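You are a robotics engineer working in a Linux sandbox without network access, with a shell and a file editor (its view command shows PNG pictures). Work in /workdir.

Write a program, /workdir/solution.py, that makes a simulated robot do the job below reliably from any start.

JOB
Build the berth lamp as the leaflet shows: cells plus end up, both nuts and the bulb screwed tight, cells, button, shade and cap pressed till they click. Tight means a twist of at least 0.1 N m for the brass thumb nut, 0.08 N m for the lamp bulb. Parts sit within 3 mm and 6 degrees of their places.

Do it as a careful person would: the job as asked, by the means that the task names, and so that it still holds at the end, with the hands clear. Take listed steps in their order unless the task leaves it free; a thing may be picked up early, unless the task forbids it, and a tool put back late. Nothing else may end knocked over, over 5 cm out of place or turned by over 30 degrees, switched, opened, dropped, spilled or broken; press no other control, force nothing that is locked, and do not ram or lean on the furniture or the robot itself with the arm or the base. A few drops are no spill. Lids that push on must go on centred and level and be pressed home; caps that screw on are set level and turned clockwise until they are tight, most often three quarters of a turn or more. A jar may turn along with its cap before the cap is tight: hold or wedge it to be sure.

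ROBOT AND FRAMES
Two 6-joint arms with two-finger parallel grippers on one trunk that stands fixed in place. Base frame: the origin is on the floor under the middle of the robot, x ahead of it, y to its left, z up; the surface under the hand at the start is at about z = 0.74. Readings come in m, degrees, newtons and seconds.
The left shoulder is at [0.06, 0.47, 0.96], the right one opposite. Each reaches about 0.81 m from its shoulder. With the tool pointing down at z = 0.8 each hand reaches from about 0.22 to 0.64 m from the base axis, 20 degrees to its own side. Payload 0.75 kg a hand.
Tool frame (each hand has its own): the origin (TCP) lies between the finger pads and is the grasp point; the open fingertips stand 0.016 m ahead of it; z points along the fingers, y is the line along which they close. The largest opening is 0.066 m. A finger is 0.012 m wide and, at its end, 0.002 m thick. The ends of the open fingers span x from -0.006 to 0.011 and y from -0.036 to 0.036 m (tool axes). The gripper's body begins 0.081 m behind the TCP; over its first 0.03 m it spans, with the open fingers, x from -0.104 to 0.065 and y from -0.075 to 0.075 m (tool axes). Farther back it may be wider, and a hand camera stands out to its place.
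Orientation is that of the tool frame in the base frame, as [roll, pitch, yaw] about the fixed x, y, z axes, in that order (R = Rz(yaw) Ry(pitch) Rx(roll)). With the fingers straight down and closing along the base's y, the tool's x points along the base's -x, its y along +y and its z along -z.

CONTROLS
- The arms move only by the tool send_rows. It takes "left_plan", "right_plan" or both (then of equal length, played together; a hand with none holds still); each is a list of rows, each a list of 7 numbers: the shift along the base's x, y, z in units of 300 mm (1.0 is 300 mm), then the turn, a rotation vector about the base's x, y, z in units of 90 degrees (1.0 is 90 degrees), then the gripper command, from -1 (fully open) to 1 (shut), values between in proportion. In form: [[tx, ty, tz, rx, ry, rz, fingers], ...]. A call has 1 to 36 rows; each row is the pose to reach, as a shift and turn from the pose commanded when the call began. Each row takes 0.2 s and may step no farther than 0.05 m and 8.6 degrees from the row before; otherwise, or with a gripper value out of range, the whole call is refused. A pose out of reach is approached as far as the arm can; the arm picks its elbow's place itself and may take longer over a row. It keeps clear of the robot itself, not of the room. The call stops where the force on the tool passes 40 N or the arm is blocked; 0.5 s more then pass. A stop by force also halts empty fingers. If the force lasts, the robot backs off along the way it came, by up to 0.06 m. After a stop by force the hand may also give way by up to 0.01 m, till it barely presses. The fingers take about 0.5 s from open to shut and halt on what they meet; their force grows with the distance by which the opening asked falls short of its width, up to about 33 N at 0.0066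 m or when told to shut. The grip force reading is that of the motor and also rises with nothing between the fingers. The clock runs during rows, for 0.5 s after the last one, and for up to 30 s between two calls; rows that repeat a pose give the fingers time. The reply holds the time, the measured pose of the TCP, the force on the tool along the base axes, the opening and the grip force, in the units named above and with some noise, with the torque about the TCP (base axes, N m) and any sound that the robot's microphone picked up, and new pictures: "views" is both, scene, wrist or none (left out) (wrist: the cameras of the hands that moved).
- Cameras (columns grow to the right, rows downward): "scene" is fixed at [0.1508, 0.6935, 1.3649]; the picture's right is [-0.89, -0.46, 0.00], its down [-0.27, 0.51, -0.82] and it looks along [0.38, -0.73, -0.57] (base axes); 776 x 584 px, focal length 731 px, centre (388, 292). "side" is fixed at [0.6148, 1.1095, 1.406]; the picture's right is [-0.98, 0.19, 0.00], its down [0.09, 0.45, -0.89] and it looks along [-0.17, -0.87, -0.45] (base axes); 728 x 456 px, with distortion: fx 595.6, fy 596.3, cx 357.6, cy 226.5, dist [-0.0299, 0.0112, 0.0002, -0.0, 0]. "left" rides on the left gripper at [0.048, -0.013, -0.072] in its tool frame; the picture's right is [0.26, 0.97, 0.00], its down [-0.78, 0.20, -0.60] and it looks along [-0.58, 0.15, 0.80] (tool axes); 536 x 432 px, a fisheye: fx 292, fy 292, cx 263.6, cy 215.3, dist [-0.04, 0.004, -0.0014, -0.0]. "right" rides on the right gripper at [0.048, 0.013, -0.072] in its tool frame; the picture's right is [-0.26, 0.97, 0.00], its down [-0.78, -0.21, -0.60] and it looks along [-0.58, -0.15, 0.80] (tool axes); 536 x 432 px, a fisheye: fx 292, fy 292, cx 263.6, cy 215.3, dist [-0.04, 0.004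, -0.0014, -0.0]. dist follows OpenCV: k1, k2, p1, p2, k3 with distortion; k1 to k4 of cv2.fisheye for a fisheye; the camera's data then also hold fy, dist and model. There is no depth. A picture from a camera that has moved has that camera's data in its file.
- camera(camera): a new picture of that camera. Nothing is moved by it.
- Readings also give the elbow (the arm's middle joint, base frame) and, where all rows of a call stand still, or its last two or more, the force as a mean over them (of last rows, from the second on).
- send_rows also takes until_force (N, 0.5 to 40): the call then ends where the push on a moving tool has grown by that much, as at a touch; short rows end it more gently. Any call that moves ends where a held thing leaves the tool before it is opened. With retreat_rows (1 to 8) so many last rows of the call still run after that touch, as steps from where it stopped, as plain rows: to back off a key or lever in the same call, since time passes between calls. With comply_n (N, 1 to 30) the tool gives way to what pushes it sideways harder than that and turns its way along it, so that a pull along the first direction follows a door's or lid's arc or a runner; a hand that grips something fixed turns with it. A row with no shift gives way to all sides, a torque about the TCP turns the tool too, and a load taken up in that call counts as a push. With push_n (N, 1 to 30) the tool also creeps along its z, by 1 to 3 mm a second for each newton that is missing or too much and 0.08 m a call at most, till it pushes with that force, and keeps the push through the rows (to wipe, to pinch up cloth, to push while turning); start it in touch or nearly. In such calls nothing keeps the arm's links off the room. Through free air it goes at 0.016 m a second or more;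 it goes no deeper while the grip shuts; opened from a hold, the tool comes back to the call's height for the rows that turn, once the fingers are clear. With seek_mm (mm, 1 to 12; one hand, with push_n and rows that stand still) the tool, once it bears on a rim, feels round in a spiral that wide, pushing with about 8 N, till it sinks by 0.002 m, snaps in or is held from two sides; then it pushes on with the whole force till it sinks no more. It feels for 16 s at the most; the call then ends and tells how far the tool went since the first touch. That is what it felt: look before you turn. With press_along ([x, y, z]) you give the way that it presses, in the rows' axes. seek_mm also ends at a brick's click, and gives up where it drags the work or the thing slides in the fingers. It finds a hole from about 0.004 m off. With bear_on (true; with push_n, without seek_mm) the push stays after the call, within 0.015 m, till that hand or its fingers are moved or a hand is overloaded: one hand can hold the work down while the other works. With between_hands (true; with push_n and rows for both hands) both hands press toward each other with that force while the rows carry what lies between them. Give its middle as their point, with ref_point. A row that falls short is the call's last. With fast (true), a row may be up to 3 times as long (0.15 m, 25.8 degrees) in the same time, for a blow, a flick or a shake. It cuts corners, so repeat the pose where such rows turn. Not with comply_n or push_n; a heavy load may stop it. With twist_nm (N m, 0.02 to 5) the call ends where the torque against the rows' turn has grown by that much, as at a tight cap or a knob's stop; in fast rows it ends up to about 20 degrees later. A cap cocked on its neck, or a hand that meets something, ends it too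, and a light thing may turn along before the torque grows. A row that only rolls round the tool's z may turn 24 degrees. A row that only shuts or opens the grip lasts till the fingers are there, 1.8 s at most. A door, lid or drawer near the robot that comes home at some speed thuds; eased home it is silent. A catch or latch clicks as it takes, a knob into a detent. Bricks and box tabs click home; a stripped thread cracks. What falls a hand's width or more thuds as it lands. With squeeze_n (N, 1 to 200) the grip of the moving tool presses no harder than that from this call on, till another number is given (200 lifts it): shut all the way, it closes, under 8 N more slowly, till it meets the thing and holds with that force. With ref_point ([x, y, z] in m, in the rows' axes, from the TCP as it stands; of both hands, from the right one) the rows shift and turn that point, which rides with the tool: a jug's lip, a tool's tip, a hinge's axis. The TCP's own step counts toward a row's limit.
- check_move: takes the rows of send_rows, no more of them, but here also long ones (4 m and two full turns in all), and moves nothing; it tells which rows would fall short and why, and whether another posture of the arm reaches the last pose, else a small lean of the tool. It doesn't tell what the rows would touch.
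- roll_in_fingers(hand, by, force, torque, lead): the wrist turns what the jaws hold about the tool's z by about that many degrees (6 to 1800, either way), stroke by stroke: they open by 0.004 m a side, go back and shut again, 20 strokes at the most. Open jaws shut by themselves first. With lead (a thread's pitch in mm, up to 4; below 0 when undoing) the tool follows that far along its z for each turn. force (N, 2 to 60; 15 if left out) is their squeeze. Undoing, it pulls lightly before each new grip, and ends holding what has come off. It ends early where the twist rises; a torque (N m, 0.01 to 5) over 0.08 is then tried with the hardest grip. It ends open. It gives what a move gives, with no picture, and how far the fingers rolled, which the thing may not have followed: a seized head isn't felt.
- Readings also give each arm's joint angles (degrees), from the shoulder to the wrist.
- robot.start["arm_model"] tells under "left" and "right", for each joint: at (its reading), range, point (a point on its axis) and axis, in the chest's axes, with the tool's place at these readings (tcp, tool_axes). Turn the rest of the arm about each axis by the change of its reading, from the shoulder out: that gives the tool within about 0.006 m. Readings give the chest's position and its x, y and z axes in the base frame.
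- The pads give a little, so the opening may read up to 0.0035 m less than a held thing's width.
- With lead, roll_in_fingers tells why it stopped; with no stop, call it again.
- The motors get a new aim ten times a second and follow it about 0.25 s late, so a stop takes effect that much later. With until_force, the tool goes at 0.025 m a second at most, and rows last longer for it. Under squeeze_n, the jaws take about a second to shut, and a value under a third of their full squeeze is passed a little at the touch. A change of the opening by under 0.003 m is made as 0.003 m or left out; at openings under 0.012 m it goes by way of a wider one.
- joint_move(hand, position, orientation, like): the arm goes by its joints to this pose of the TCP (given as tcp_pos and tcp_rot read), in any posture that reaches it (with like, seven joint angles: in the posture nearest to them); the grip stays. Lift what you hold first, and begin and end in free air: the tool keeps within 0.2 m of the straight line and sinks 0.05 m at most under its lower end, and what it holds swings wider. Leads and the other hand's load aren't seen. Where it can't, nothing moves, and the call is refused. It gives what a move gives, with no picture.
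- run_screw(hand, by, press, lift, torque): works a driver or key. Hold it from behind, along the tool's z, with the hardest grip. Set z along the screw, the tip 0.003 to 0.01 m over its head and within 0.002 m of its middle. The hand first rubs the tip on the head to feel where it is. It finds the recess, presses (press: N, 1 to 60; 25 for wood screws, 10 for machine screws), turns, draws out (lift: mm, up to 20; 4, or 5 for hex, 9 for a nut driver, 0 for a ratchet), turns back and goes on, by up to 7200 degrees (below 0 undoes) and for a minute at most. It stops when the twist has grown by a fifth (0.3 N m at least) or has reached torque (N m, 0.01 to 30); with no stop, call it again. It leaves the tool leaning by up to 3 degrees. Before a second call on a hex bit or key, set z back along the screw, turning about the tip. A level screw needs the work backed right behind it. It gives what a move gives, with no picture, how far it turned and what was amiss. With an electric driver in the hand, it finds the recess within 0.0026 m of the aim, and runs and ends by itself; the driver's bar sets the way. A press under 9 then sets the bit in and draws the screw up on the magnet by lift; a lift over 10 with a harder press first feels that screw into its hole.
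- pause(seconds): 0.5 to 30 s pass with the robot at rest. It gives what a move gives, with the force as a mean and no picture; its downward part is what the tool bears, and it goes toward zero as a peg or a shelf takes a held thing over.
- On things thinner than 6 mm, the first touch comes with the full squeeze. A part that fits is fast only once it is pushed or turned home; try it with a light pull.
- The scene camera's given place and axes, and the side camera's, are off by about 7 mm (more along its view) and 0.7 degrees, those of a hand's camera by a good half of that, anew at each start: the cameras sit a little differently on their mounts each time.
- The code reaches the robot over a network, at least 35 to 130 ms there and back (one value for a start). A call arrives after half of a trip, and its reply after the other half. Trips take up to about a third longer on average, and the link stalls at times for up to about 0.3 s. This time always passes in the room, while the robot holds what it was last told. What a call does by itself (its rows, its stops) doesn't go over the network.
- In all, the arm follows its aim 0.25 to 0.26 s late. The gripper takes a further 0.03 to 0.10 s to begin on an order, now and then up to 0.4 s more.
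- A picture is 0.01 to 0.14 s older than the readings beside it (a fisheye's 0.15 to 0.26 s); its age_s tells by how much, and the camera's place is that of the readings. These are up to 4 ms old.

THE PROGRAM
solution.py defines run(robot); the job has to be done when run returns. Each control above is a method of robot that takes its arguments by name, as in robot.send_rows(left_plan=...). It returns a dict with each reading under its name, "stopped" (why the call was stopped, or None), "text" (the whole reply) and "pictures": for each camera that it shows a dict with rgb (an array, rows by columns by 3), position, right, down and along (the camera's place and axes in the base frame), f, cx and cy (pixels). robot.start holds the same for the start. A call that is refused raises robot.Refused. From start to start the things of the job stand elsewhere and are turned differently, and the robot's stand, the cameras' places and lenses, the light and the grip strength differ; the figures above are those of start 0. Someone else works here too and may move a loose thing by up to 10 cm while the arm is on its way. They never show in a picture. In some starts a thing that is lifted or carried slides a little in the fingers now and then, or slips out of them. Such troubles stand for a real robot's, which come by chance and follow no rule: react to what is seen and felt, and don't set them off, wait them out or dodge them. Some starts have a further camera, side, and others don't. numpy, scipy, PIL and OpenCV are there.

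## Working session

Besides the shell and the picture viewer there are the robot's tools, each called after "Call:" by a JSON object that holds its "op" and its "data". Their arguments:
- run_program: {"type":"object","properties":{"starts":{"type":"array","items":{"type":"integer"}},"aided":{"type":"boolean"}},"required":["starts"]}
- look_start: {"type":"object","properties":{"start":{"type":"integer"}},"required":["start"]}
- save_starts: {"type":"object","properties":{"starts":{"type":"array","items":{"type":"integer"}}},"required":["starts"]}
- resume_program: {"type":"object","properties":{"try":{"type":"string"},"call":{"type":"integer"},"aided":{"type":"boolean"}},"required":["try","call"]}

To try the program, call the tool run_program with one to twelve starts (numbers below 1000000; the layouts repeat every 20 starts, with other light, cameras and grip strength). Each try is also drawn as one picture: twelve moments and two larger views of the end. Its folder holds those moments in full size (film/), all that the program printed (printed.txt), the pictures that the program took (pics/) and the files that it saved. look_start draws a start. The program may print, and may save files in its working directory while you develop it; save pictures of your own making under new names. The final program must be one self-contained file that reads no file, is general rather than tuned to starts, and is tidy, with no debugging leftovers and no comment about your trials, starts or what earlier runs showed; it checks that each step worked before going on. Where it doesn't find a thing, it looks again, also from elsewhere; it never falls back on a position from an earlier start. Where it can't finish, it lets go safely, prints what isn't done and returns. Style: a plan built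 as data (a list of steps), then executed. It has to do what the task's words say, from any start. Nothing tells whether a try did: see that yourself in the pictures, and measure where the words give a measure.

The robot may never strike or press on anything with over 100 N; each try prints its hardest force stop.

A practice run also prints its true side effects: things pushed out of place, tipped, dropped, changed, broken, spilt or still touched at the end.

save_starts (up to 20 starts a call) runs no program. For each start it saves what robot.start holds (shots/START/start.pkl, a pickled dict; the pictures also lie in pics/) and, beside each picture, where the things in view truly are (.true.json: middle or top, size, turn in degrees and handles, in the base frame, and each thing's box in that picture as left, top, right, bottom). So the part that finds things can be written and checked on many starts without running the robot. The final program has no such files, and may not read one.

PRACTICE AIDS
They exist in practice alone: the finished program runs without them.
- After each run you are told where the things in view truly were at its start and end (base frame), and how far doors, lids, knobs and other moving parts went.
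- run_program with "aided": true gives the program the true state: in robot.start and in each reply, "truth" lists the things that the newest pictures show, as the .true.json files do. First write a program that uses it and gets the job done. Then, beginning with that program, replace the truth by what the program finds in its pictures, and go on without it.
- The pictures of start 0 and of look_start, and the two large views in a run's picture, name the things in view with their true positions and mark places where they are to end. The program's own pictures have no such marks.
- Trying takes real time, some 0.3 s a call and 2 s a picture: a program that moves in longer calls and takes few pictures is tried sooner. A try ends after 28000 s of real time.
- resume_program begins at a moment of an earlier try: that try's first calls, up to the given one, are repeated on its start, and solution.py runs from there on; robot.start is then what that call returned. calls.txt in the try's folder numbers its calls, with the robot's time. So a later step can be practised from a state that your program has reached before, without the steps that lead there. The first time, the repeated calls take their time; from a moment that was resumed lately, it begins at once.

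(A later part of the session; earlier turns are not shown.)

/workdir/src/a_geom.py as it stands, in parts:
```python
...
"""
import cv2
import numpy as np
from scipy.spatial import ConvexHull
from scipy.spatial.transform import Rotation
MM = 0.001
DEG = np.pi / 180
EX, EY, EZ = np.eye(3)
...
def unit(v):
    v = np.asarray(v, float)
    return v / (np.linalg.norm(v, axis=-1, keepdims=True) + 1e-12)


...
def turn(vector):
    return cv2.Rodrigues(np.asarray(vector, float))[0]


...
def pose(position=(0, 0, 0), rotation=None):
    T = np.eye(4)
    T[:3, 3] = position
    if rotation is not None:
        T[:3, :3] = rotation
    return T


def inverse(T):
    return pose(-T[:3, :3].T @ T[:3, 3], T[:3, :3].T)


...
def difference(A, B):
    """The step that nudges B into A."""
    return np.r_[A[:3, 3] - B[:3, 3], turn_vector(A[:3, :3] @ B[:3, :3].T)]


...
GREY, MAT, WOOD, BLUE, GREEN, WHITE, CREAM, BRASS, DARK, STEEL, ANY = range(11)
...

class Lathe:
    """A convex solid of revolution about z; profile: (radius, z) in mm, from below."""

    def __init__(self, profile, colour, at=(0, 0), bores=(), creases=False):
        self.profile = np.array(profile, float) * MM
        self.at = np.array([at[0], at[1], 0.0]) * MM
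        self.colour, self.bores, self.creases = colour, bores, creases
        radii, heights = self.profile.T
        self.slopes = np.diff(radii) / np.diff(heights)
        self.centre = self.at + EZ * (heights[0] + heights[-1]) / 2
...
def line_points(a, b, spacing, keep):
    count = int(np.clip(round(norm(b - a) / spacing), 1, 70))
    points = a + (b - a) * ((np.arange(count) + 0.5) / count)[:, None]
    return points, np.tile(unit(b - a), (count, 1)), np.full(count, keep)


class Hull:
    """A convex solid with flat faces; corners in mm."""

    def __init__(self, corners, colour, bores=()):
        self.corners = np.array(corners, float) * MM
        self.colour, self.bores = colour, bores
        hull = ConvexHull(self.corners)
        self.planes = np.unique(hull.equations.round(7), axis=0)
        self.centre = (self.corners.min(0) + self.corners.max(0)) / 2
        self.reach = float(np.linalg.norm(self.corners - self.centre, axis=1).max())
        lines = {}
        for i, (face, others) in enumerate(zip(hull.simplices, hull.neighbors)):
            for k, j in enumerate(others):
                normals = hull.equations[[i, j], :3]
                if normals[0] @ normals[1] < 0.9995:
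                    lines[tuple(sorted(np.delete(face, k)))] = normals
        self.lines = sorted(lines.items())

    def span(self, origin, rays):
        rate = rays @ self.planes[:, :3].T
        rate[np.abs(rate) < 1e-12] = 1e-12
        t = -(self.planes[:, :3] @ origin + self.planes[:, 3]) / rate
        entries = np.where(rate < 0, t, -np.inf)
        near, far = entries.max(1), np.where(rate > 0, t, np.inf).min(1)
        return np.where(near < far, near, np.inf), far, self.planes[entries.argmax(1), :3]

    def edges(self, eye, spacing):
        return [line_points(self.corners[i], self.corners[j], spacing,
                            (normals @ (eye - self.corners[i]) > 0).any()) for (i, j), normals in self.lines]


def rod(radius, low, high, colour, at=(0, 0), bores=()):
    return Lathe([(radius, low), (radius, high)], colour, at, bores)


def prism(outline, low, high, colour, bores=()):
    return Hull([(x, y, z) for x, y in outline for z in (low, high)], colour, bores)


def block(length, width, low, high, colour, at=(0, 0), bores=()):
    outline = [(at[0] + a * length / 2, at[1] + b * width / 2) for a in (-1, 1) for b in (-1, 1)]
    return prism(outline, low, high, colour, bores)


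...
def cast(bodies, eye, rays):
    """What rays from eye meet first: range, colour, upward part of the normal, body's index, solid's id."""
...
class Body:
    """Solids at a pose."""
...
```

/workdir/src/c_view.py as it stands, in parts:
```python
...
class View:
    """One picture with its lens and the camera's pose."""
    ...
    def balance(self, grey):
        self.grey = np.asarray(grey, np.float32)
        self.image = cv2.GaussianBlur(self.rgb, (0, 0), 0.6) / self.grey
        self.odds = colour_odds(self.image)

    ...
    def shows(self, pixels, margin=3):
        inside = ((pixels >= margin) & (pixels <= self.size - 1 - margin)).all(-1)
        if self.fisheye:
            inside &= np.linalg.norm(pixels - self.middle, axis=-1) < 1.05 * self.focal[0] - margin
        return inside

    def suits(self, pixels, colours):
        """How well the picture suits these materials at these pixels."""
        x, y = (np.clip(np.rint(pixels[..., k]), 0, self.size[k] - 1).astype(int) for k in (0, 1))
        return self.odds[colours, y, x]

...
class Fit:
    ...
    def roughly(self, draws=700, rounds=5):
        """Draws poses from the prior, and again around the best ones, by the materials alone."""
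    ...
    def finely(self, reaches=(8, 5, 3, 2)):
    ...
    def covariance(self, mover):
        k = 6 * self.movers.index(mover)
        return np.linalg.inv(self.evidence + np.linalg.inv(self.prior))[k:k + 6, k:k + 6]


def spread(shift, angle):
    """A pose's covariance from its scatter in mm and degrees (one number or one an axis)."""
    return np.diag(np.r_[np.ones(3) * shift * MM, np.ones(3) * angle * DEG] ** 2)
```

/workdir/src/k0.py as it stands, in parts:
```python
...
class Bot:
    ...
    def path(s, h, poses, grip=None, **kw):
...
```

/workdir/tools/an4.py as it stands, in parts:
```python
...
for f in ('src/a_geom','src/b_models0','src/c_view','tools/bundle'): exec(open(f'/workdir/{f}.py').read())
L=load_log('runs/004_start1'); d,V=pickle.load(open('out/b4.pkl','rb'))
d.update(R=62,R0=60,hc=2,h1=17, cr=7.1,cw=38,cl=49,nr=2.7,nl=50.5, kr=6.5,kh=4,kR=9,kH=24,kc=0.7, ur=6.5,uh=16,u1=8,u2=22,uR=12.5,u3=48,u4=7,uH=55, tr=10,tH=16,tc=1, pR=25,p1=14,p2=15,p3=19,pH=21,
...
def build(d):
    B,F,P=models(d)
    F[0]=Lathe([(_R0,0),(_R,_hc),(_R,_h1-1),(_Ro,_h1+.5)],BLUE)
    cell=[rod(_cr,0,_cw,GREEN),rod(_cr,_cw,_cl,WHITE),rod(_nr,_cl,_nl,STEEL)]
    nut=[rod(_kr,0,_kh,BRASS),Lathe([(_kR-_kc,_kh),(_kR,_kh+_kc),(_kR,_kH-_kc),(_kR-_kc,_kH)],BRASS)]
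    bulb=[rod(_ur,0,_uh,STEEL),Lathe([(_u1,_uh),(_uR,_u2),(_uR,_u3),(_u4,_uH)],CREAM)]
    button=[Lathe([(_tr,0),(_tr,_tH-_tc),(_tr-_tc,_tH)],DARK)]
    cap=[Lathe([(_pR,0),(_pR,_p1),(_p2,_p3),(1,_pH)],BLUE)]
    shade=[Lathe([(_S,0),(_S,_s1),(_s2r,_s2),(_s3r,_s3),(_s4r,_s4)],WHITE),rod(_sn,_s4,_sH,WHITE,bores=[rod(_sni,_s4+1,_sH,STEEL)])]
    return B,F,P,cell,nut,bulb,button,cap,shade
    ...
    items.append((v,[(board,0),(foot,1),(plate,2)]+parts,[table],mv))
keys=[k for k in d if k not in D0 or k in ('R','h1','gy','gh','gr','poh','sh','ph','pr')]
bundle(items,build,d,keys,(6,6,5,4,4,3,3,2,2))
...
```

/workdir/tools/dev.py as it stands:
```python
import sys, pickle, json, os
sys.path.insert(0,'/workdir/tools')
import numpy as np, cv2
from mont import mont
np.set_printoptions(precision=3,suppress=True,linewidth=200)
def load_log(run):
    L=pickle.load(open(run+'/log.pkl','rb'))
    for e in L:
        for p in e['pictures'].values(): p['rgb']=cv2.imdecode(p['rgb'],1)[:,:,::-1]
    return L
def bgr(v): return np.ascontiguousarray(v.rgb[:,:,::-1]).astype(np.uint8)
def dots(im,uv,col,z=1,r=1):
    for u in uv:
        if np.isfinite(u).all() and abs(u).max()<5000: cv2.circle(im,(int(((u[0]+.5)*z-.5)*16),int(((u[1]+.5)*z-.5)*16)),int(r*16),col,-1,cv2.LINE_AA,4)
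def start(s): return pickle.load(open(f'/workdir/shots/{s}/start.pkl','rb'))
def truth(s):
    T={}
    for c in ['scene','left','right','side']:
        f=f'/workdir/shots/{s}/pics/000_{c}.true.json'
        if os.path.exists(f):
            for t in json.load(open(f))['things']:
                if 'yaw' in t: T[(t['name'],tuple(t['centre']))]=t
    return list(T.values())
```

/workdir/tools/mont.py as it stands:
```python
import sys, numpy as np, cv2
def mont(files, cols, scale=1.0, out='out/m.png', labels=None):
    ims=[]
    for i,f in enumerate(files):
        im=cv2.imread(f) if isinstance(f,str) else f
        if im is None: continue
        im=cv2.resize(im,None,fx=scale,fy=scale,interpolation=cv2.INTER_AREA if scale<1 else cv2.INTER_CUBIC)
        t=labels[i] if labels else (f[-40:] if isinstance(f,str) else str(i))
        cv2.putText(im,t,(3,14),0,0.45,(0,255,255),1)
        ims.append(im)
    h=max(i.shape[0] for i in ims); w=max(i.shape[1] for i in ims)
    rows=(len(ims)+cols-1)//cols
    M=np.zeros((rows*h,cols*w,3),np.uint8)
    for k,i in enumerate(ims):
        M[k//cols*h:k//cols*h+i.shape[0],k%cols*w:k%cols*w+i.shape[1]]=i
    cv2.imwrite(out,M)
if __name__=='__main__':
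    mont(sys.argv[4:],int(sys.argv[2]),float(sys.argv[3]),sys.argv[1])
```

View /workdir/out/m.png

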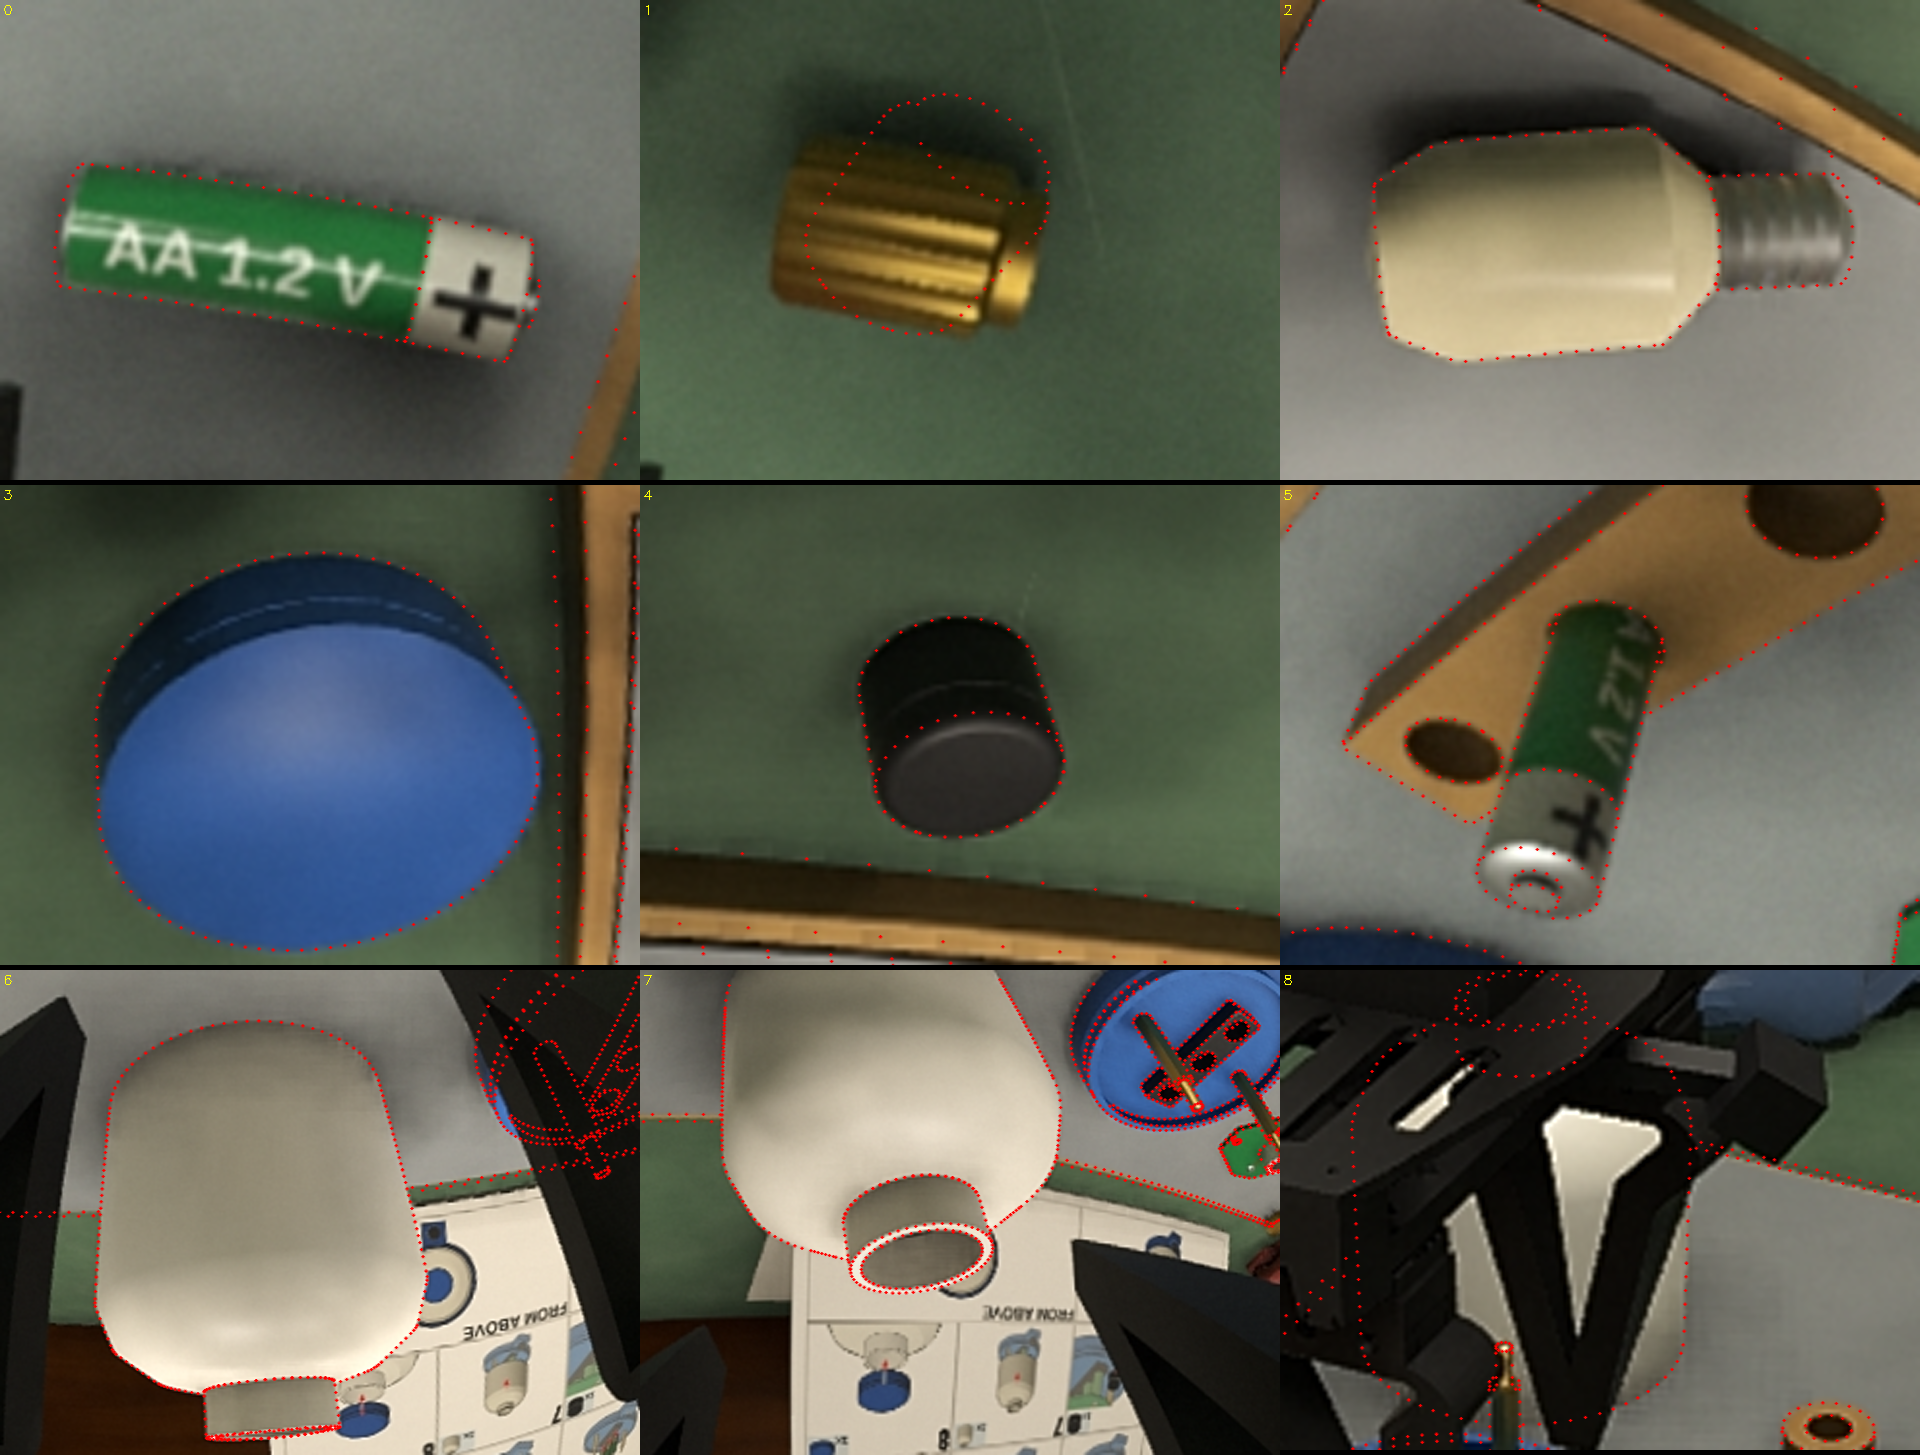

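```bash
cd /workdir && python - <<'E'
s=open('tools/an4.py').read()
s=s.replace("L=load_log(","PALETTE+=[(BRASS,(0.35,-0.9,-0.8),(0.15,0.35,0.4)),(BRASS,(0.3,-1.35,0),(0.12,0.3,0.4)),(MAT,(-0.25,-0.3,-0.8),(0.06,0.07,0.3)),(CREAM,(0.06,-0.3,0),(0.04,0.08,0.4)),(WOOD,(0.36,-0.6,-0.9),(0.12,0.15,0.3))]\nL=load_log(")
s=s.replace("cap=[Lathe([(_pR,0),(_pR,_p1),(_p2,_p3),(1,_pH)],BLUE)]","cap=[rod(_pR,0,_pH,BLUE)]")
s=s.replace("button=[Lathe([(_tr,0),(_tr,_tH-_tc),(_tr-_tc,_tH)],DARK)]","button=[rod(_tr,0,_tH,DARK)]")
s=s.replace("'poh','sh','ph','pr')","'poh','sh','ph','pr','py','wp','wr','hh','hl','hw','por','sr','h2','Ro','Ri','hf','tx','tw','th','px','pt','so','si','st','hr','hy','a1','b1','a2','b2','rr')")
open('tools/an4.py','w').write(s)
E
python tools/an4.py 2>&1 | grep -v '^ \[' | grep -v '^[0-9] \[\[' 
```

```text
3 75.0 0.45454545454545453 [[-0.04   0.999  0.007]
4 64.0 0.43243243243243246 [[ 0.9   -0.436  0.001]
5 39.0 0.2805755395683453 [[ 0.551 -0.834 -0.018]
6 n 36696 trusted 0.47 mad 0.264
6 n 35927 trusted 0.47 mad 0.282
5 n 35980 trusted 0.47 mad 0.276
4 n 36013 trusted 0.46 mad 0.267
4 n 36032 trusted 0.46 mad 0.264
3 n 36000 trusted 0.45 mad 0.252
3 n 35986 trusted 0.46 mad 0.25
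2 n 35997 trusted 0.45 mad 0.233
2 n 36013 trusted 0.44 mad 0.233
rr=7.60(0.05) gy=-124.72(0.14) gr=14.85(0.07) gh=13.44(0.12) R=61.73(0.09) h1=17.78(0.10) Ro=60.79(0.04) Ri=56.72(0.05) h2=23.31(0.07) hf=18.09(0.09) tx=91.12(0.13) tw=34.48(0.20) th=15.64(0.13) px=76.86(0.14) pr=2.02(0.09) ph=27.81(0.16) hl=71.95(0.19) hw=20.14(0.09) hh=26.32(0.08) wp=25.94(0.10) wr=7.11(0.06) py=39.99(0.05) por=4.66(0.05) poh=58.74(0.13) sr=2.48(0.05) sh=71.95(0.12) a1=48.06(0.08) b1=12.04(0.11) a2=12.05(0.17) b2=38.05(0.09) pt=2.70(0.09) hy=40.02(0.30) hr=3.04(0.19) so=10.40(0.08) si=7.09(0.10) st=16.77(0.12) R0=58.85(0.73) hc=2.54(0.39) cr=6.90(0.07) cw=37.58(0.16) cl=48.35(0.16) nr=2.71(0.10) nl=50.17(0.16) kr=7.04(0.25) kh=3.72(0.40) kR=8.88(0.12) kH=23.96(0.24) kc=0.45(0.30) ur=6.60(0.15) uh=15.16(0.34) u1=6.71(0.23) u2=21.26(0.54) uR=12.48(0.13) u3=44.40(0.71) u4=8.78(0.38) uH=51.26(0.41) tr=9.87(0.10) tH=14.56(0.32) tc=1.00(3.00) pR=24.83(0.11) p1=14.00(3.00) p2=15.00(3.00) p3=19.00(3.00) pH=15.26(0.30) S=56.08(0.07) s1=81.49(0.70) s2r=50.32(0.43) s2=95.65(0.56) s3r=36.58(0.94) s3=105.72(0.47) s4r=20.91(0.24) s4=109.89(0.14) sn=20.96(0.12) sni=17.80(0.14) sH=125.95(0.14)
```

```bash
cd /workdir && python - <<'E'
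s=open('src/a_geom.py').read()
s=s.replace('''import cv2
import numpy as np
''','''import copy

import cv2
import numpy as np
''')
s=s.replace('''class Lathe:
    """A convex''','''class Solid:
    def moved(self, by):
        twin = copy.copy(self)
        twin.at, twin.centre, twin.bores = self.at + by, self.centre + by, [bore.moved(by) for bore in self.bores]
        return twin


class Lathe(Solid):
    """A convex''')
s=s.replace("class Hull:","class Hull(Solid):")
s=s.replace('''        self.colour, self.bores = colour, bores
        hull = ConvexHull''','''        self.colour, self.bores, self.at = colour, bores, np.zeros(3)
        hull = ConvexHull''')
s=s.replace("t = -(self.planes[:, :3] @ origin + self.planes[:, 3]) / rate","t = -(self.planes[:, :3] @ (origin - self.at) + self.planes[:, 3]) / rate")
s=s.replace('''        return [line_points(self.corners[i], self.corners[j], spacing,
                            (normals @ (eye - self.corners[i]) > 0).any()) for (i, j), normals in self.lines]''','''        corners = self.corners + self.at
        return [line_points(corners[i], corners[j], spacing, (normals @ (eye - corners[i]) > 0).any())
                for (i, j), normals in self.lines]''')
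open('src/a_geom.py','w').write(s)
E
cat > src/b_models.py <<'E'


# ---------------------------------------------------------------- models (mm)

TABLE_Z, BOARD_Z = 0.740, 0.752
TABLE = [block(1000, 1600, -10, 0, MAT)]
RACK_HOLES = [(-80, 124), (-80, 160), (-80, 196)]
RING = (-80, -125)
BOARD = [block(250, 600, -12, -0.4, WOOD), block(238.8, 589, -1, 0, GREY),
         block(26, 100, 0, 14, WOOD, RACK_HOLES[1], [rod(7.6, 3, 14, WOOD, hole) for hole in RACK_HOLES]),
         rod(15, 0, 13.5, WOOD, RING, [rod(7.5, 1, 13.5, WOOD, RING)])]

WELLS = [(26, 0), (0, 0), (-26, 0)]
POSTS = [(0, 40), (0, -40)]
PIN = (-77, 0)
FOOT = [Lathe([(59, 0), (61.8, 2.5), (61.8, 16.8), (60.8, 18)], BLUE),
        rod(60.8, 18, 23.2, BLUE, bores=[rod(56.7, 18.05, 23.2, BLUE)]), rod(56.71, 17, 18.06, BLUE),
        block(36.5, 35, 0, 15.8, BLUE, (-73.25, 0)), rod(2.1, 15.8, 28, STEEL, PIN),
        block(72, 20, 18, 26.2, DARK, bores=[rod(7.15, 18.2, 26.2, DARK, well) for well in WELLS]),
        *[rod(4.66, 18, 58.8, BRASS, post) for post in POSTS], *[rod(2.5, 58.8, 72, BRASS, post) for post in POSTS]]

PLATE = [prism([(a * x, b * y) for x, y in ((12, 48), (38, 12)) for a in (-1, 1) for b in (-1, 1)], 0, 2.8, GREEN,
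               [rod(3.1, 0, 2.8, DARK, post) for post in POSTS]),
         rod(10.45, 2.8, 16.9, WHITE, bores=[rod(7.1, 4, 16.9, DARK)])]
CELL = [rod(6.95, 0, 37.6, GREEN), rod(6.95, 37.6, 48.4, WHITE), rod(2.7, 48.4, 50.2, STEEL)]
NUT = [rod(7, 0, 3.8, BRASS, bores=[rod(2.8, 0, 3.8, DARK)]),
       rod(8.9, 3.8, 24, BRASS)]
BULB = [rod(6.6, 0, 15.2, STEEL), Lathe([(6.7, 15.2), (12.5, 21.3), (12.5, 44.4), (8.8, 51.3), (1, 55)], CREAM)]
BUTTON = [Lathe([(9.9, 0), (9.9, 14.5), (8.5, 16)], DARK)]
SHADE = [Lathe([(56, 0), (56, 81.5), (50.3, 95.6), (36.6, 105.7), (21, 110)], WHITE),
         rod(21, 110, 126, WHITE, bores=[rod(17.8, 111, 126, STEEL)])]
CAP = [Lathe([(24.9, 0), (24.9, 15.2), (15, 19), (1, 21)], BLUE)]


def finger(sign):
    """A finger with its inner edge at y = 0: the wedge, and the knuckle that hides things from the camera."""
    wedge = [(-1.3, 0.08, 16.3), (8.8, 0.08, 16.3), (-1.3, 1.43, 16.3), (8.8, 1.43, 16.3),
             (15.4, 3.44, -18.7), (15.4, 18.3, -18.7), (-26.2, 6.9, -54.7), (-26.2, 16, -54.7)]
    side = [(15, -17), (22, -21), (29, -27), (33, -37), (31, -47), (27, -81), (-24, -81), (-24, -55)]
    knuckle = [(x, y, z) for x, z in side for y in (0.096 * (16 - max(z, -55)), 27)]
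    return [Hull([(x, sign * y, z) for x, y, z in corners], colour)
            for corners, colour in ((wedge, DARK), (knuckle, ANY))]


FINGERS = {sign: finger(sign) for sign in (1, -1)}


def fingers(gap):
    return [solid.moved(sign * gap / 2 * EY) for sign in FINGERS for solid in FINGERS[sign]]
E
cat > src/palette.py <<'E'
PALETTE = [(GREY, (0, 0, -0.1), (0.035, 0.045, 0.22)), (MAT, (-0.27, -0.28, -0.3), (0.05, 0.05, 0.3)),
           (WOOD, (0.36, -0.58, -0.1), (0.1, 0.15, 0.45)), (BLUE, (-0.62, 0.55, -0.1), (0.16, 0.13, 0.4)),
           (GREEN, (-0.95, -0.6, -0.3), (0.3, 0.16, 0.4)), (WHITE, (0.03, -0.08, 0.3), (0.04, 0.06, 0.22)),
           (CREAM, (0.06, -0.22, 0.3), (0.04, 0.07, 0.22)), (BRASS, (0.28, -0.95, -0.1), (0.14, 0.3, 0.5)),
           (DARK, (0, 0, -1.5), (0.15, 0.2, 0.33)), (STEEL, (0, 0, -0.1), (0.08, 0.1, 0.5)),
(BRASS,(0.35,-0.9,-0.8),(0.15,0.35,0.4)),(BRASS,(0.3,-1.35,0),(0.12,0.3,0.4)),(MAT,(-0.25,-0.3,-0.8),(0.06,0.07,0.3)),(CREAM,(0.06,-0.3,0),(0.04,0.08,0.4)),(WOOD,(0.36,-0.6,-0.9),(0.12,0.15,0.3))]
E
cat > tools/an7.py <<'E'
# collect (joint readings, true camera pose) and labelled colours
import sys,time; sys.path.insert(0,'/workdir/tools')
from dev import *
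for f in ('src/a_geom','src/b_models','src/palette','src/c_view'): exec(open(f'/workdir/{f}.py').read())
def nominal(side):
    s=1 if side=='left' else -1
    al=unit([-0.577,0.153*s,0.8023]); r=unit([0.2562*s,0.9666,0]); r=unit(r-al*(al@r))
    return pose([0.0487,-0.01285*s,-0.0721],np.array([r,np.cross(al,r),al]).T)
def world(s):
    T=truth(s); c=[t for t in T if t['name']=='lamp parts board'][0]['centre']; o=np.array([c[0],c[1],0.752])
    B=[Body(BOARD,pose(o)),Body(FOOT,pose(o-0.005*EX)),Body(PLATE,pose(o+[.04,.16,0],turn(12*DEG*EZ)))]
    for t in T:
        k={'lamp shade':SHADE,'green cell':CELL,'shade cap':CAP,'dimmer button':BUTTON,'brass thumb nut':NUT}.get(t['name'])
        if k and t['tilt']==0: B.append(Body(k,pose([*t['centre'][:2],t['foot_top_z'][0]])))
    return B,Body(TABLE,pose([0.7,0,0.74]))
def rebalance(v,bodies):
    g=np.mgrid[4:v.size[0]:8,4:v.size[1]:8].reshape(2,-1).T; g=g[v.shows(g)]
    _,col,up,_,_=v.cast(bodies,g); m=(col==GREY)&(v.suits(g,GREY)>0.02)
    if m.sum()>15:
        v.balance(np.median(v.rgb[g[m,1],g[m,0]],0))
def mountfit(p,side,gap):
    v=View(p); v.pose=nominal(side); f=Fit([v],[Body(fingers(gap),pose())],{v:spread(3,.3)}).roughly().finely(); return v.pose,f.share
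if __name__=='__main__':
  out=[]
  for run,s in (('runs/004_start1',1),('runs/005_start0',0),('runs/005_start9',9)):
    L=load_log(run); B,table=world(s); M={}; C={}
    for i,e in enumerate(L):
        if 'left_tcp_pos' in e: r=e
        for c,p in e['pictures'].items():
            if c not in('left','right'): continue
            if c not in M: M[c],sh=mountfit(p,c,r[c+'_finger_gap']); print(run,c,'mount',difference(M[c],nominal(c))/np.r_[[MM]*3,[DEG]*3],sh)
            v=View(p); read=v.pose@inverse(nominal(c)); v.pose=C.get(c,np.eye(4))@read@M[c]; v.riders=[Body(fingers(r[c+'_finger_gap']),inverse(M[c]))]
            f=Fit([v],B[:3],{v:spread(8,2)},B[3:]+[table]).roughly().finely(); rebalance(v,B+[table])
            f=Fit([v],B[:3],{v:spread(8,2)},B[3:]+[table]).finely((4,3,2))
            true=v.pose@inverse(M[c]); sd=np.sqrt(np.diag(f.covariance(v)))/np.r_[[MM]*3,[DEG]*3]
            if f.share>0.4 and sd.max()<2: C[c]=true@inverse(read)
            out.append(dict(run=run,i=i,side=c,e={k:x for k,x in r.items() if k!='pictures'},read=read,true=true,cam=v.pose,cov=f.covariance(v),share=f.share,mount=M[c],grey=v.grey))
            if s!=9: print(i,c,r.get('id',''),'%.2f'%f.share,(difference(true,read)/np.r_[[MM]*3,[DEG]*3]).round(1),sd.round(1),v.grey.round())
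  pickle.dump(out,open('out/poses.pkl','wb'))
E
python tools/an7.py
```

```text
runs/004_start1 right mount [ 0.494 -2.034  1.791  0.106 -0.086 -0.055] 0.5152354570637119
0 right  0.51 [-2.3  5.   2.4  1.3 -0.7  1.4] [2.5 4.3 3.2 0.5 0.5 0.3] [152. 150. 140.]
runs/004_start1 left mount [-2.088  1.882  5.499  0.194 -0.1    0.059] 0.5835616438356165
0 left  0.60 [ 0.2  1.9 -0.3  0.5  1.   0. ] [1.9 1.8 1.6 0.3 0.4 0.1] [147. 150. 142.]
3 left  0.52 [ 1.6  3.3 -2.6  0.8  0.9 -0. ] [0.8 0.7 0.5 0.2 0.2 0.1] [131. 135. 126.]
5 left  0.54 [ 1.5  3.7 -3.2  0.9  1.   0.1] [0.4 0.4 0.3 0.1 0.1 0.1] [110. 114. 107.]
7 left  0.57 [ 1.8  3.5 -3.2  0.7  1.   0. ] [0.2 0.2 0.2 0.1 0.1 0.1] [103. 107. 100.]
9 left  0.52 [ 1.5  3.5 -3.5  0.7  1.1  0.2] [0.4 0.2 0.3 0.1 0.1 0.1] [109. 112. 105.]
11 left  0.46 [ 2.7  3.6 -3.9  0.8  0.9  0. ] [0.3 0.3 0.3 0.1 0.1 0.1] [ 98. 103.  96.]
13 left  0.50 [ 0.9  1.  -0.5 -0.   1.  -0.6] [0.4 0.2 0.3 0.1 0.1 0.1] [106. 109. 102.]
15 left  0.53 [ 4.7  6.  -1.9  1.1  0.2  0.7] [0.2 0.3 0.3 0.1 0.1 0.1] [130. 135. 127.]
17 left  0.43 [ 2.2  4.7 -3.6  1.   0.6  0.4] [0.3 0.3 0.4 0.1 0.2 0.1] [96. 99. 93.]
19 left  0.50 [ 2.2  4.2 -3.1  0.9  1.   0.2] [0.2 0.3 0.3 0.1 0.1 0.1] [92. 95. 89.]
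21 left  0.52 [ 0.3  3.3 -0.7  0.5  0.9  0.1] [0.4 0.6 0.4 0.2 0.2 0.1] [118. 122. 114.]
23 left  0.59 [ 0.3  0.3 -1.3 -0.1  1.1 -0.2] [0.3 0.2 0.4 0.1 0.1 0.1] [121. 125. 116.]
25 left  0.39 [1.  3.9 0.4 0.8 1.1 0.2] [0.8 1.7 1.1 0.6 0.3 0.1] [114. 117. 109.]
27 left  0.50 [ 0.7  2.3 -1.1  0.3  1.1 -0.1] [0.6 0.4 0.3 0.1 0.2 0.2] [119. 122. 114.]
29 left  0.43 [ 0.4  1.1 -2.1  0.1  1.2 -0.1] [0.4 0.3 0.5 0.1 0.3 0.2] [ 99. 101.  95.]
31 left  0.47 [-2.  -3.  19.   0.3 -1.5 -0.6] [3.  4.5 6.3 1.6 1.5 0.4] [118. 121. 113.]
33 left  0.48 [ 0.6  1.5 -0.4  0.3  1.4  0.1] [0.5 0.2 0.3 0.1 0.1 0.1] [96. 99. 92.]
35 left  0.77 [-0.1 -1.8  1.6  3.4  1.2  0.3] [2.1 2.6 3.3 1.1 1.  0.3] [118. 121. 114.]
37 left  0.85 [ 1.6 -0.6 20.7  1.1 -0.7  0.1] [8.  3.5 5.3 1.8 1.7 0.5] [121. 124. 116.]
39 left  0.43 [ 0.3  1.1  3.  -0.2  1.2 -0.3] [1.1 0.7 1.  0.1 0.2 0.2] [116. 119. 112.]
41 left  0.50 [ 0.6  2.2 -0.2  0.4  1.  -0.1] [2.3 1.5 1.1 0.2 0.4 0.1] [123. 126. 118.]
44 right  0.64 [-0.1  3.1 -0.2  0.7 -1.5  1.5] [4.  1.8 2.2 0.3 0.7 0.1] [145. 143. 135.]
46 right  0.52 [-0.   5.5  1.2 -0.6 -1.5  1.7] [1.6 3.6 2.1 1.1 0.7 0.2] [132. 130. 121.]
48 right  0.52 [ 0.3  1.7  1.9 -0.2 -1.9  1.2] [1.2 0.7 1.5 0.4 0.6 0.1] [149. 146. 137.]
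50 right  0.72 [ 0.8  8.3 -2.5 -0.8 -2.   1.6] [0.8 1.9 3.7 0.6 0.7 0.2] [166. 163. 153.]
52 right  0.28 [-2.4  6.   2.5  0.7 -0.9  1.3] [1.8 5.1 3.  1.  0.6 0.6] [131. 128. 120.]
54 right  0.44 [-5.4  6.6  1.7  0.9 -0.9  1.9] [0.7 1.1 0.7 0.2 0.3 0.3] [144. 142. 134.]
56 right  0.47 [-1.4  5.   0.5  0.2 -1.2  1.7] [1.4 0.6 0.7 0.2 0.6 0.1] [124. 122. 113.]
58 right  0.50 [-2.4  2.9  3.2  0.1 -2.   1.2] [0.9 0.5 0.6 0.1 0.2 0.1] [129. 126. 118.]
60 right  0.54 [-2.5  4.3  2.7  0.7 -1.7  1.3] [0.6 0.5 0.7 0.1 0.2 0.1] [137. 135. 126.]
62 right  0.57 [-4.7  6.   2.2  0.6 -0.8  1.9] [0.2 0.3 0.3 0.1 0.1 0.1] [139. 137. 128.]
65 left  0.59 [ 2.5  4.6 -1.9  0.9  0.8  0.2] [0.2 0.3 0.3 0.1 0.1 0.1] [112. 115. 107.]
67 left  0.30 [ 2.9  5.3 -2.4  0.9  0.6  0.3] [0.1 0.3 0.3 0.1 0.1 0.1] [70. 72. 67.]
69 left  0.28 [ 3.2  3.7 -2.6  0.6  0.5  0.2] [0.1 0.6 0.4 0.2 0.2 0.1] [71. 74. 69.]
74 left  0.17 [ 4.5 -6.  -4.9 -0.2 -1.  -0.3] [0.2 0.6 0.8 0.3 0.2 0.2] [72. 74. 69.]
runs/005_start0 right mount [ 4.189  4.991 -2.962 -0.156 -0.121 -0.163] 0.6239782016348774
0 right  0.54 [ 3.1  5.1  2.5 -0.5 -1.6 -0.6] [4.9 4.4 3.8 0.5 0.8 0.2] [142. 139. 132.]
runs/005_start0 left mount [ 1.336  0.42   0.588 -0.3    0.088  0.115] 0.512396694214876
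0 left  0.53 [-1.3 -2.1  2.8 -2.   1.4  1.9] [2.3 3.3 2.5 0.4 0.4 0.2] [139. 151. 149.]
4 left  0.65 [-0.2 -1.   2.3 -2.2  0.8  2.7] [0.8 1.2 0.9 0.2 0.2 0.1] [134. 145. 143.]
6 left  0.68 [-0.  -1.   1.8 -2.2  0.8  2.8] [0.9 1.2 0.9 0.2 0.2 0.1] [130. 141. 138.]
8 left  0.68 [-0.4 -1.1  1.9 -2.2  0.7  2.7] [1.2 1.1 1.2 0.2 0.3 0.1] [134. 145. 143.]
10 left  0.68 [ 0.2 -1.1  2.  -2.1  1.   2.8] [1.5 1.2 1.2 0.2 0.4 0.1] [129. 140. 137.]
12 left  0.66 [ 0.1 -1.   1.  -2.2  0.8  2.7] [1.4 1.3 0.9 0.2 0.4 0.1] [123. 134. 132.]
14 left  0.68 [-0.3 -1.4  2.  -2.1  0.8  2.8] [0.8 1.2 0.9 0.2 0.2 0.1] [132. 143. 141.]
16 right  0.56 [ 1.   4.4  3.4 -0.9 -1.3  0.1] [4.4 4.9 5.7 0.7 0.9 0.4] [139. 137. 130.]
18 right  0.60 [ 0.8  4.5  4.  -0.9 -1.3  0.1] [4.6 5.  5.7 0.7 0.9 0.4] [129. 126. 120.]
20 right  0.59 [ 1.   1.6  0.2 -0.4 -1.7  0.3] [1.9 2.6 1.9 0.3 0.5 0.2] [139. 136. 130.]
22 right  0.55 [ 1.3  0.7  0.1 -0.3 -1.7  0.3] [1.6 2.4 1.6 0.3 0.4 0.2] [132. 129. 123.]
24 right  0.57 [ 0.4  2.1  1.  -0.6 -1.8  0.2] [1.3 1.8 1.9 0.3 0.3 0.2] [146. 145. 137.]
26 right  0.58 [-1.3  5.   4.3 -0.8 -1.8  0.2] [4.2 4.7 5.6 0.7 0.9 0.4] [116. 115. 108.]
30 left (0, 1.0) 0.50 [ 0.1 -1.4  1.9 -2.1  1.   2.2] [0.6 0.7 0.5 0.2 0.2 0.1] [127. 138. 135.]
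41 left (0, -1.0) 0.58 [ 0.4 -1.1  1.7 -2.1  1.   2.2] [0.6 0.6 0.4 0.1 0.2 0.1] [124. 135. 132.]
52 left (0, 1.0) 0.50 [ 0.1 -1.3  1.5 -2.   0.9  2.2] [0.6 0.8 0.5 0.2 0.2 0.1] [113. 123. 120.]
56 left (1, 1.0) 0.52 [ 0.2 -1.5  1.6 -2.1  0.9  2.2] [0.5 0.6 0.5 0.2 0.2 0.1] [124. 134. 131.]
67 left (1, -1.0) 0.56 [ 0.4 -1.4  1.5 -2.   1.   2.2] [0.6 0.7 0.5 0.2 0.2 0.1] [129. 139. 137.]
78 left (1, 1.0) 0.51 [ 0.2 -1.6  1.5 -2.   0.9  2.3] [0.5 0.6 0.5 0.2 0.2 0.1] [111. 121. 118.]
82 left (2, 1.0) 0.51 [ 0.2 -1.6  1.5 -2.   0.9  2.4] [0.5 0.6 0.5 0.1 0.2 0.1] [122. 133. 130.]
93 left (2, -1.0) 0.57 [ 0.2 -1.2  1.7 -2.1  1.   2.2] [0.6 0.6 0.4 0.2 0.2 0.1] [117. 127. 124.]
104 left (2, 1.0) 0.51 [ 0.2 -1.5  1.5 -2.   0.9  2.3] [0.5 0.6 0.5 0.1 0.2 0.1] [111. 121. 119.]
108 left (3, 1.0) 0.52 [ 0.1 -1.3  1.7 -2.   0.9  2.3] [0.6 0.7 0.5 0.2 0.2 0.1] [124. 135. 132.]
119 left (3, -1.0) 0.52 [ 0.2 -1.3  1.2 -2.1  0.8  2.2] [0.6 0.6 0.5 0.1 0.2 0.1] [123. 134. 131.]
130 left (3, 1.0) 0.51 [ 0.4 -1.5  1.9 -2.   0.9  2.3] [0.6 0.7 0.5 0.2 0.2 0.1] [120. 130. 127.]
134 left (4, 1.0) 0.52 [ 0.3 -1.1  1.5 -2.1  0.9  2.2] [0.6 0.7 0.5 0.2 0.2 0.1] [117. 127. 125.]
145 left (4, -1.0) 0.54 [ 0.3 -1.1  1.7 -2.1  1.   2.2] [0.5 0.6 0.4 0.2 0.2 0.1] [119. 129. 126.]
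156 left (4, 1.0) 0.51 [ 0.1 -1.5  1.4 -2.   0.9  2.2] [0.6 0.7 0.5 0.2 0.2 0.1] [121. 132. 128.]
160 left (5, 1.0) 0.53 [ 0.4 -1.5  1.7 -2.   1.   2.3] [0.6 0.6 0.5 0.2 0.2 0.1] [120. 130. 128.]
171 left (5, -1.0) 0.51 [ 0.  -1.5  1.6 -2.1  0.9  2.2] [0.6 0.7 0.5 0.2 0.2 0.1] [122. 133. 130.]
182 left (5, 1.0) 0.52 [ 0.1 -1.4  1.6 -2.   0.9  2.3] [0.6 0.6 0.5 0.2 0.2 0.1] [122. 133. 130.]
187 left (0, 1.0) 0.65 [-2.8  1.5  1.3 -2.5  1.6  2.8] [0.5 0.9 0.9 0.1 0.2 0.1] [124. 135. 133.]
198 left (0, -1.0) 0.68 [-2.8  1.7  1.1 -2.6  1.4  2.8] [0.5 0.8 0.9 0.1 0.2 0.1] [131. 142. 140.]
209 left (0, 1.0) 0.64 [-2.7  1.8  1.3 -2.5  1.6  2.8] [0.5 0.9 0.9 0.1 0.2 0.1] [139. 151. 148.]
213 left (1, 1.0) 0.69 [-3.2  1.8  1.7 -2.5  1.5  2.8] [0.5 0.9 0.9 0.1 0.2 0.1] [125. 136. 134.]
224 left (1, -1.0) 0.66 [-2.5  1.5  0.8 -2.6  1.5  2.7] [0.5 0.7 0.9 0.1 0.2 0.1] [128. 139. 138.]
235 left (1, 1.0) 0.69 [-2.7  1.7  0.2 -2.6  1.3  2.8] [0.5 0.9 1.  0.1 0.2 0.2] [142. 155. 152.]
239 left (2, 1.0) 0.67 [-3.2  2.2  1.4 -2.6  1.4  2.8] [0.5 1.2 0.9 0.2 0.2 0.2] [133. 144. 142.]
250 left (2, -1.0) 0.66 [-2.2  1.8  0.4 -2.6  1.4  2.7] [0.5 0.7 0.9 0.1 0.2 0.1] [137. 148. 146.]
261 left (2, 1.0) 0.65 [-3.4  2.1  1.  -2.6  1.4  2.8] [0.5 1.1 1.  0.2 0.2 0.2] [139. 151. 148.]
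265 left (3, 1.0) 0.69 [-2.6  1.1  0.7 -2.5  1.4  2.9] [0.5 0.9 1.1 0.1 0.3 0.1] [145. 157. 155.]
276 left (3, -1.0) 0.68 [-2.8  1.9  0.7 -2.6  1.5  2.7] [0.5 0.8 0.9 0.1 0.2 0.1] [137. 149. 147.]
287 left (3, 1.0) 0.66 [-2.8  1.3  1.3 -2.5  1.5  2.9] [0.5 0.9 1.  0.1 0.2 0.1] [127. 138. 136.]
291 left (4, 1.0) 0.68 [-2.8  1.8  0.5 -2.6  1.4  2.7] [0.6 0.9 1.  0.2 0.2 0.1] [134. 145. 142.]
302 left (4, -1.0) 0.65 [-2.5  1.6  1.3 -2.5  1.5  2.7] [0.5 0.7 0.9 0.1 0.2 0.1] [131. 142. 140.]
313 left (4, 1.0) 0.68 [-2.8  1.5  1.  -2.5  1.5  2.8] [0.5 0.9 1.  0.2 0.2 0.1] [130. 141. 139.]
317 left (5, 1.0) 0.64 [-2.7  1.5  1.2 -2.5  1.5  2.8] [0.5 0.8 0.9 0.1 0.2 0.1] [142. 154. 152.]
328 left (5, -1.0) 0.65 [-2.8  1.9  1.1 -2.6  1.5  2.7] [0.5 0.9 1.  0.2 0.2 0.1] [124. 134. 132.]
339 left (5, 1.0) 0.67 [-2.7  1.2  1.3 -2.5  1.5  2.8] [0.4 0.8 0.9 0.1 0.2 0.1] [132. 143. 141.]
343 right  0.53 [-5.1 -0.2 -2.6 -1.2 -0.7  0.3] [0.9 0.9 1.1 0.1 0.2 0.2] [129. 127. 120.]
345 right  0.57 [-5.  -0.1 -2.6 -1.2 -0.7  0.3] [0.8 0.9 1.1 0.1 0.2 0.1] [144. 141. 134.]
runs/005_start9 right mount [-2.679 -0.231 -2.139 -0.113 -0.044 -0.226] 0.5574712643678161
runs/005_start9 left mount [-4.094 -0.781  0.789  0.083 -0.178 -0.108] 0.5492957746478874
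```

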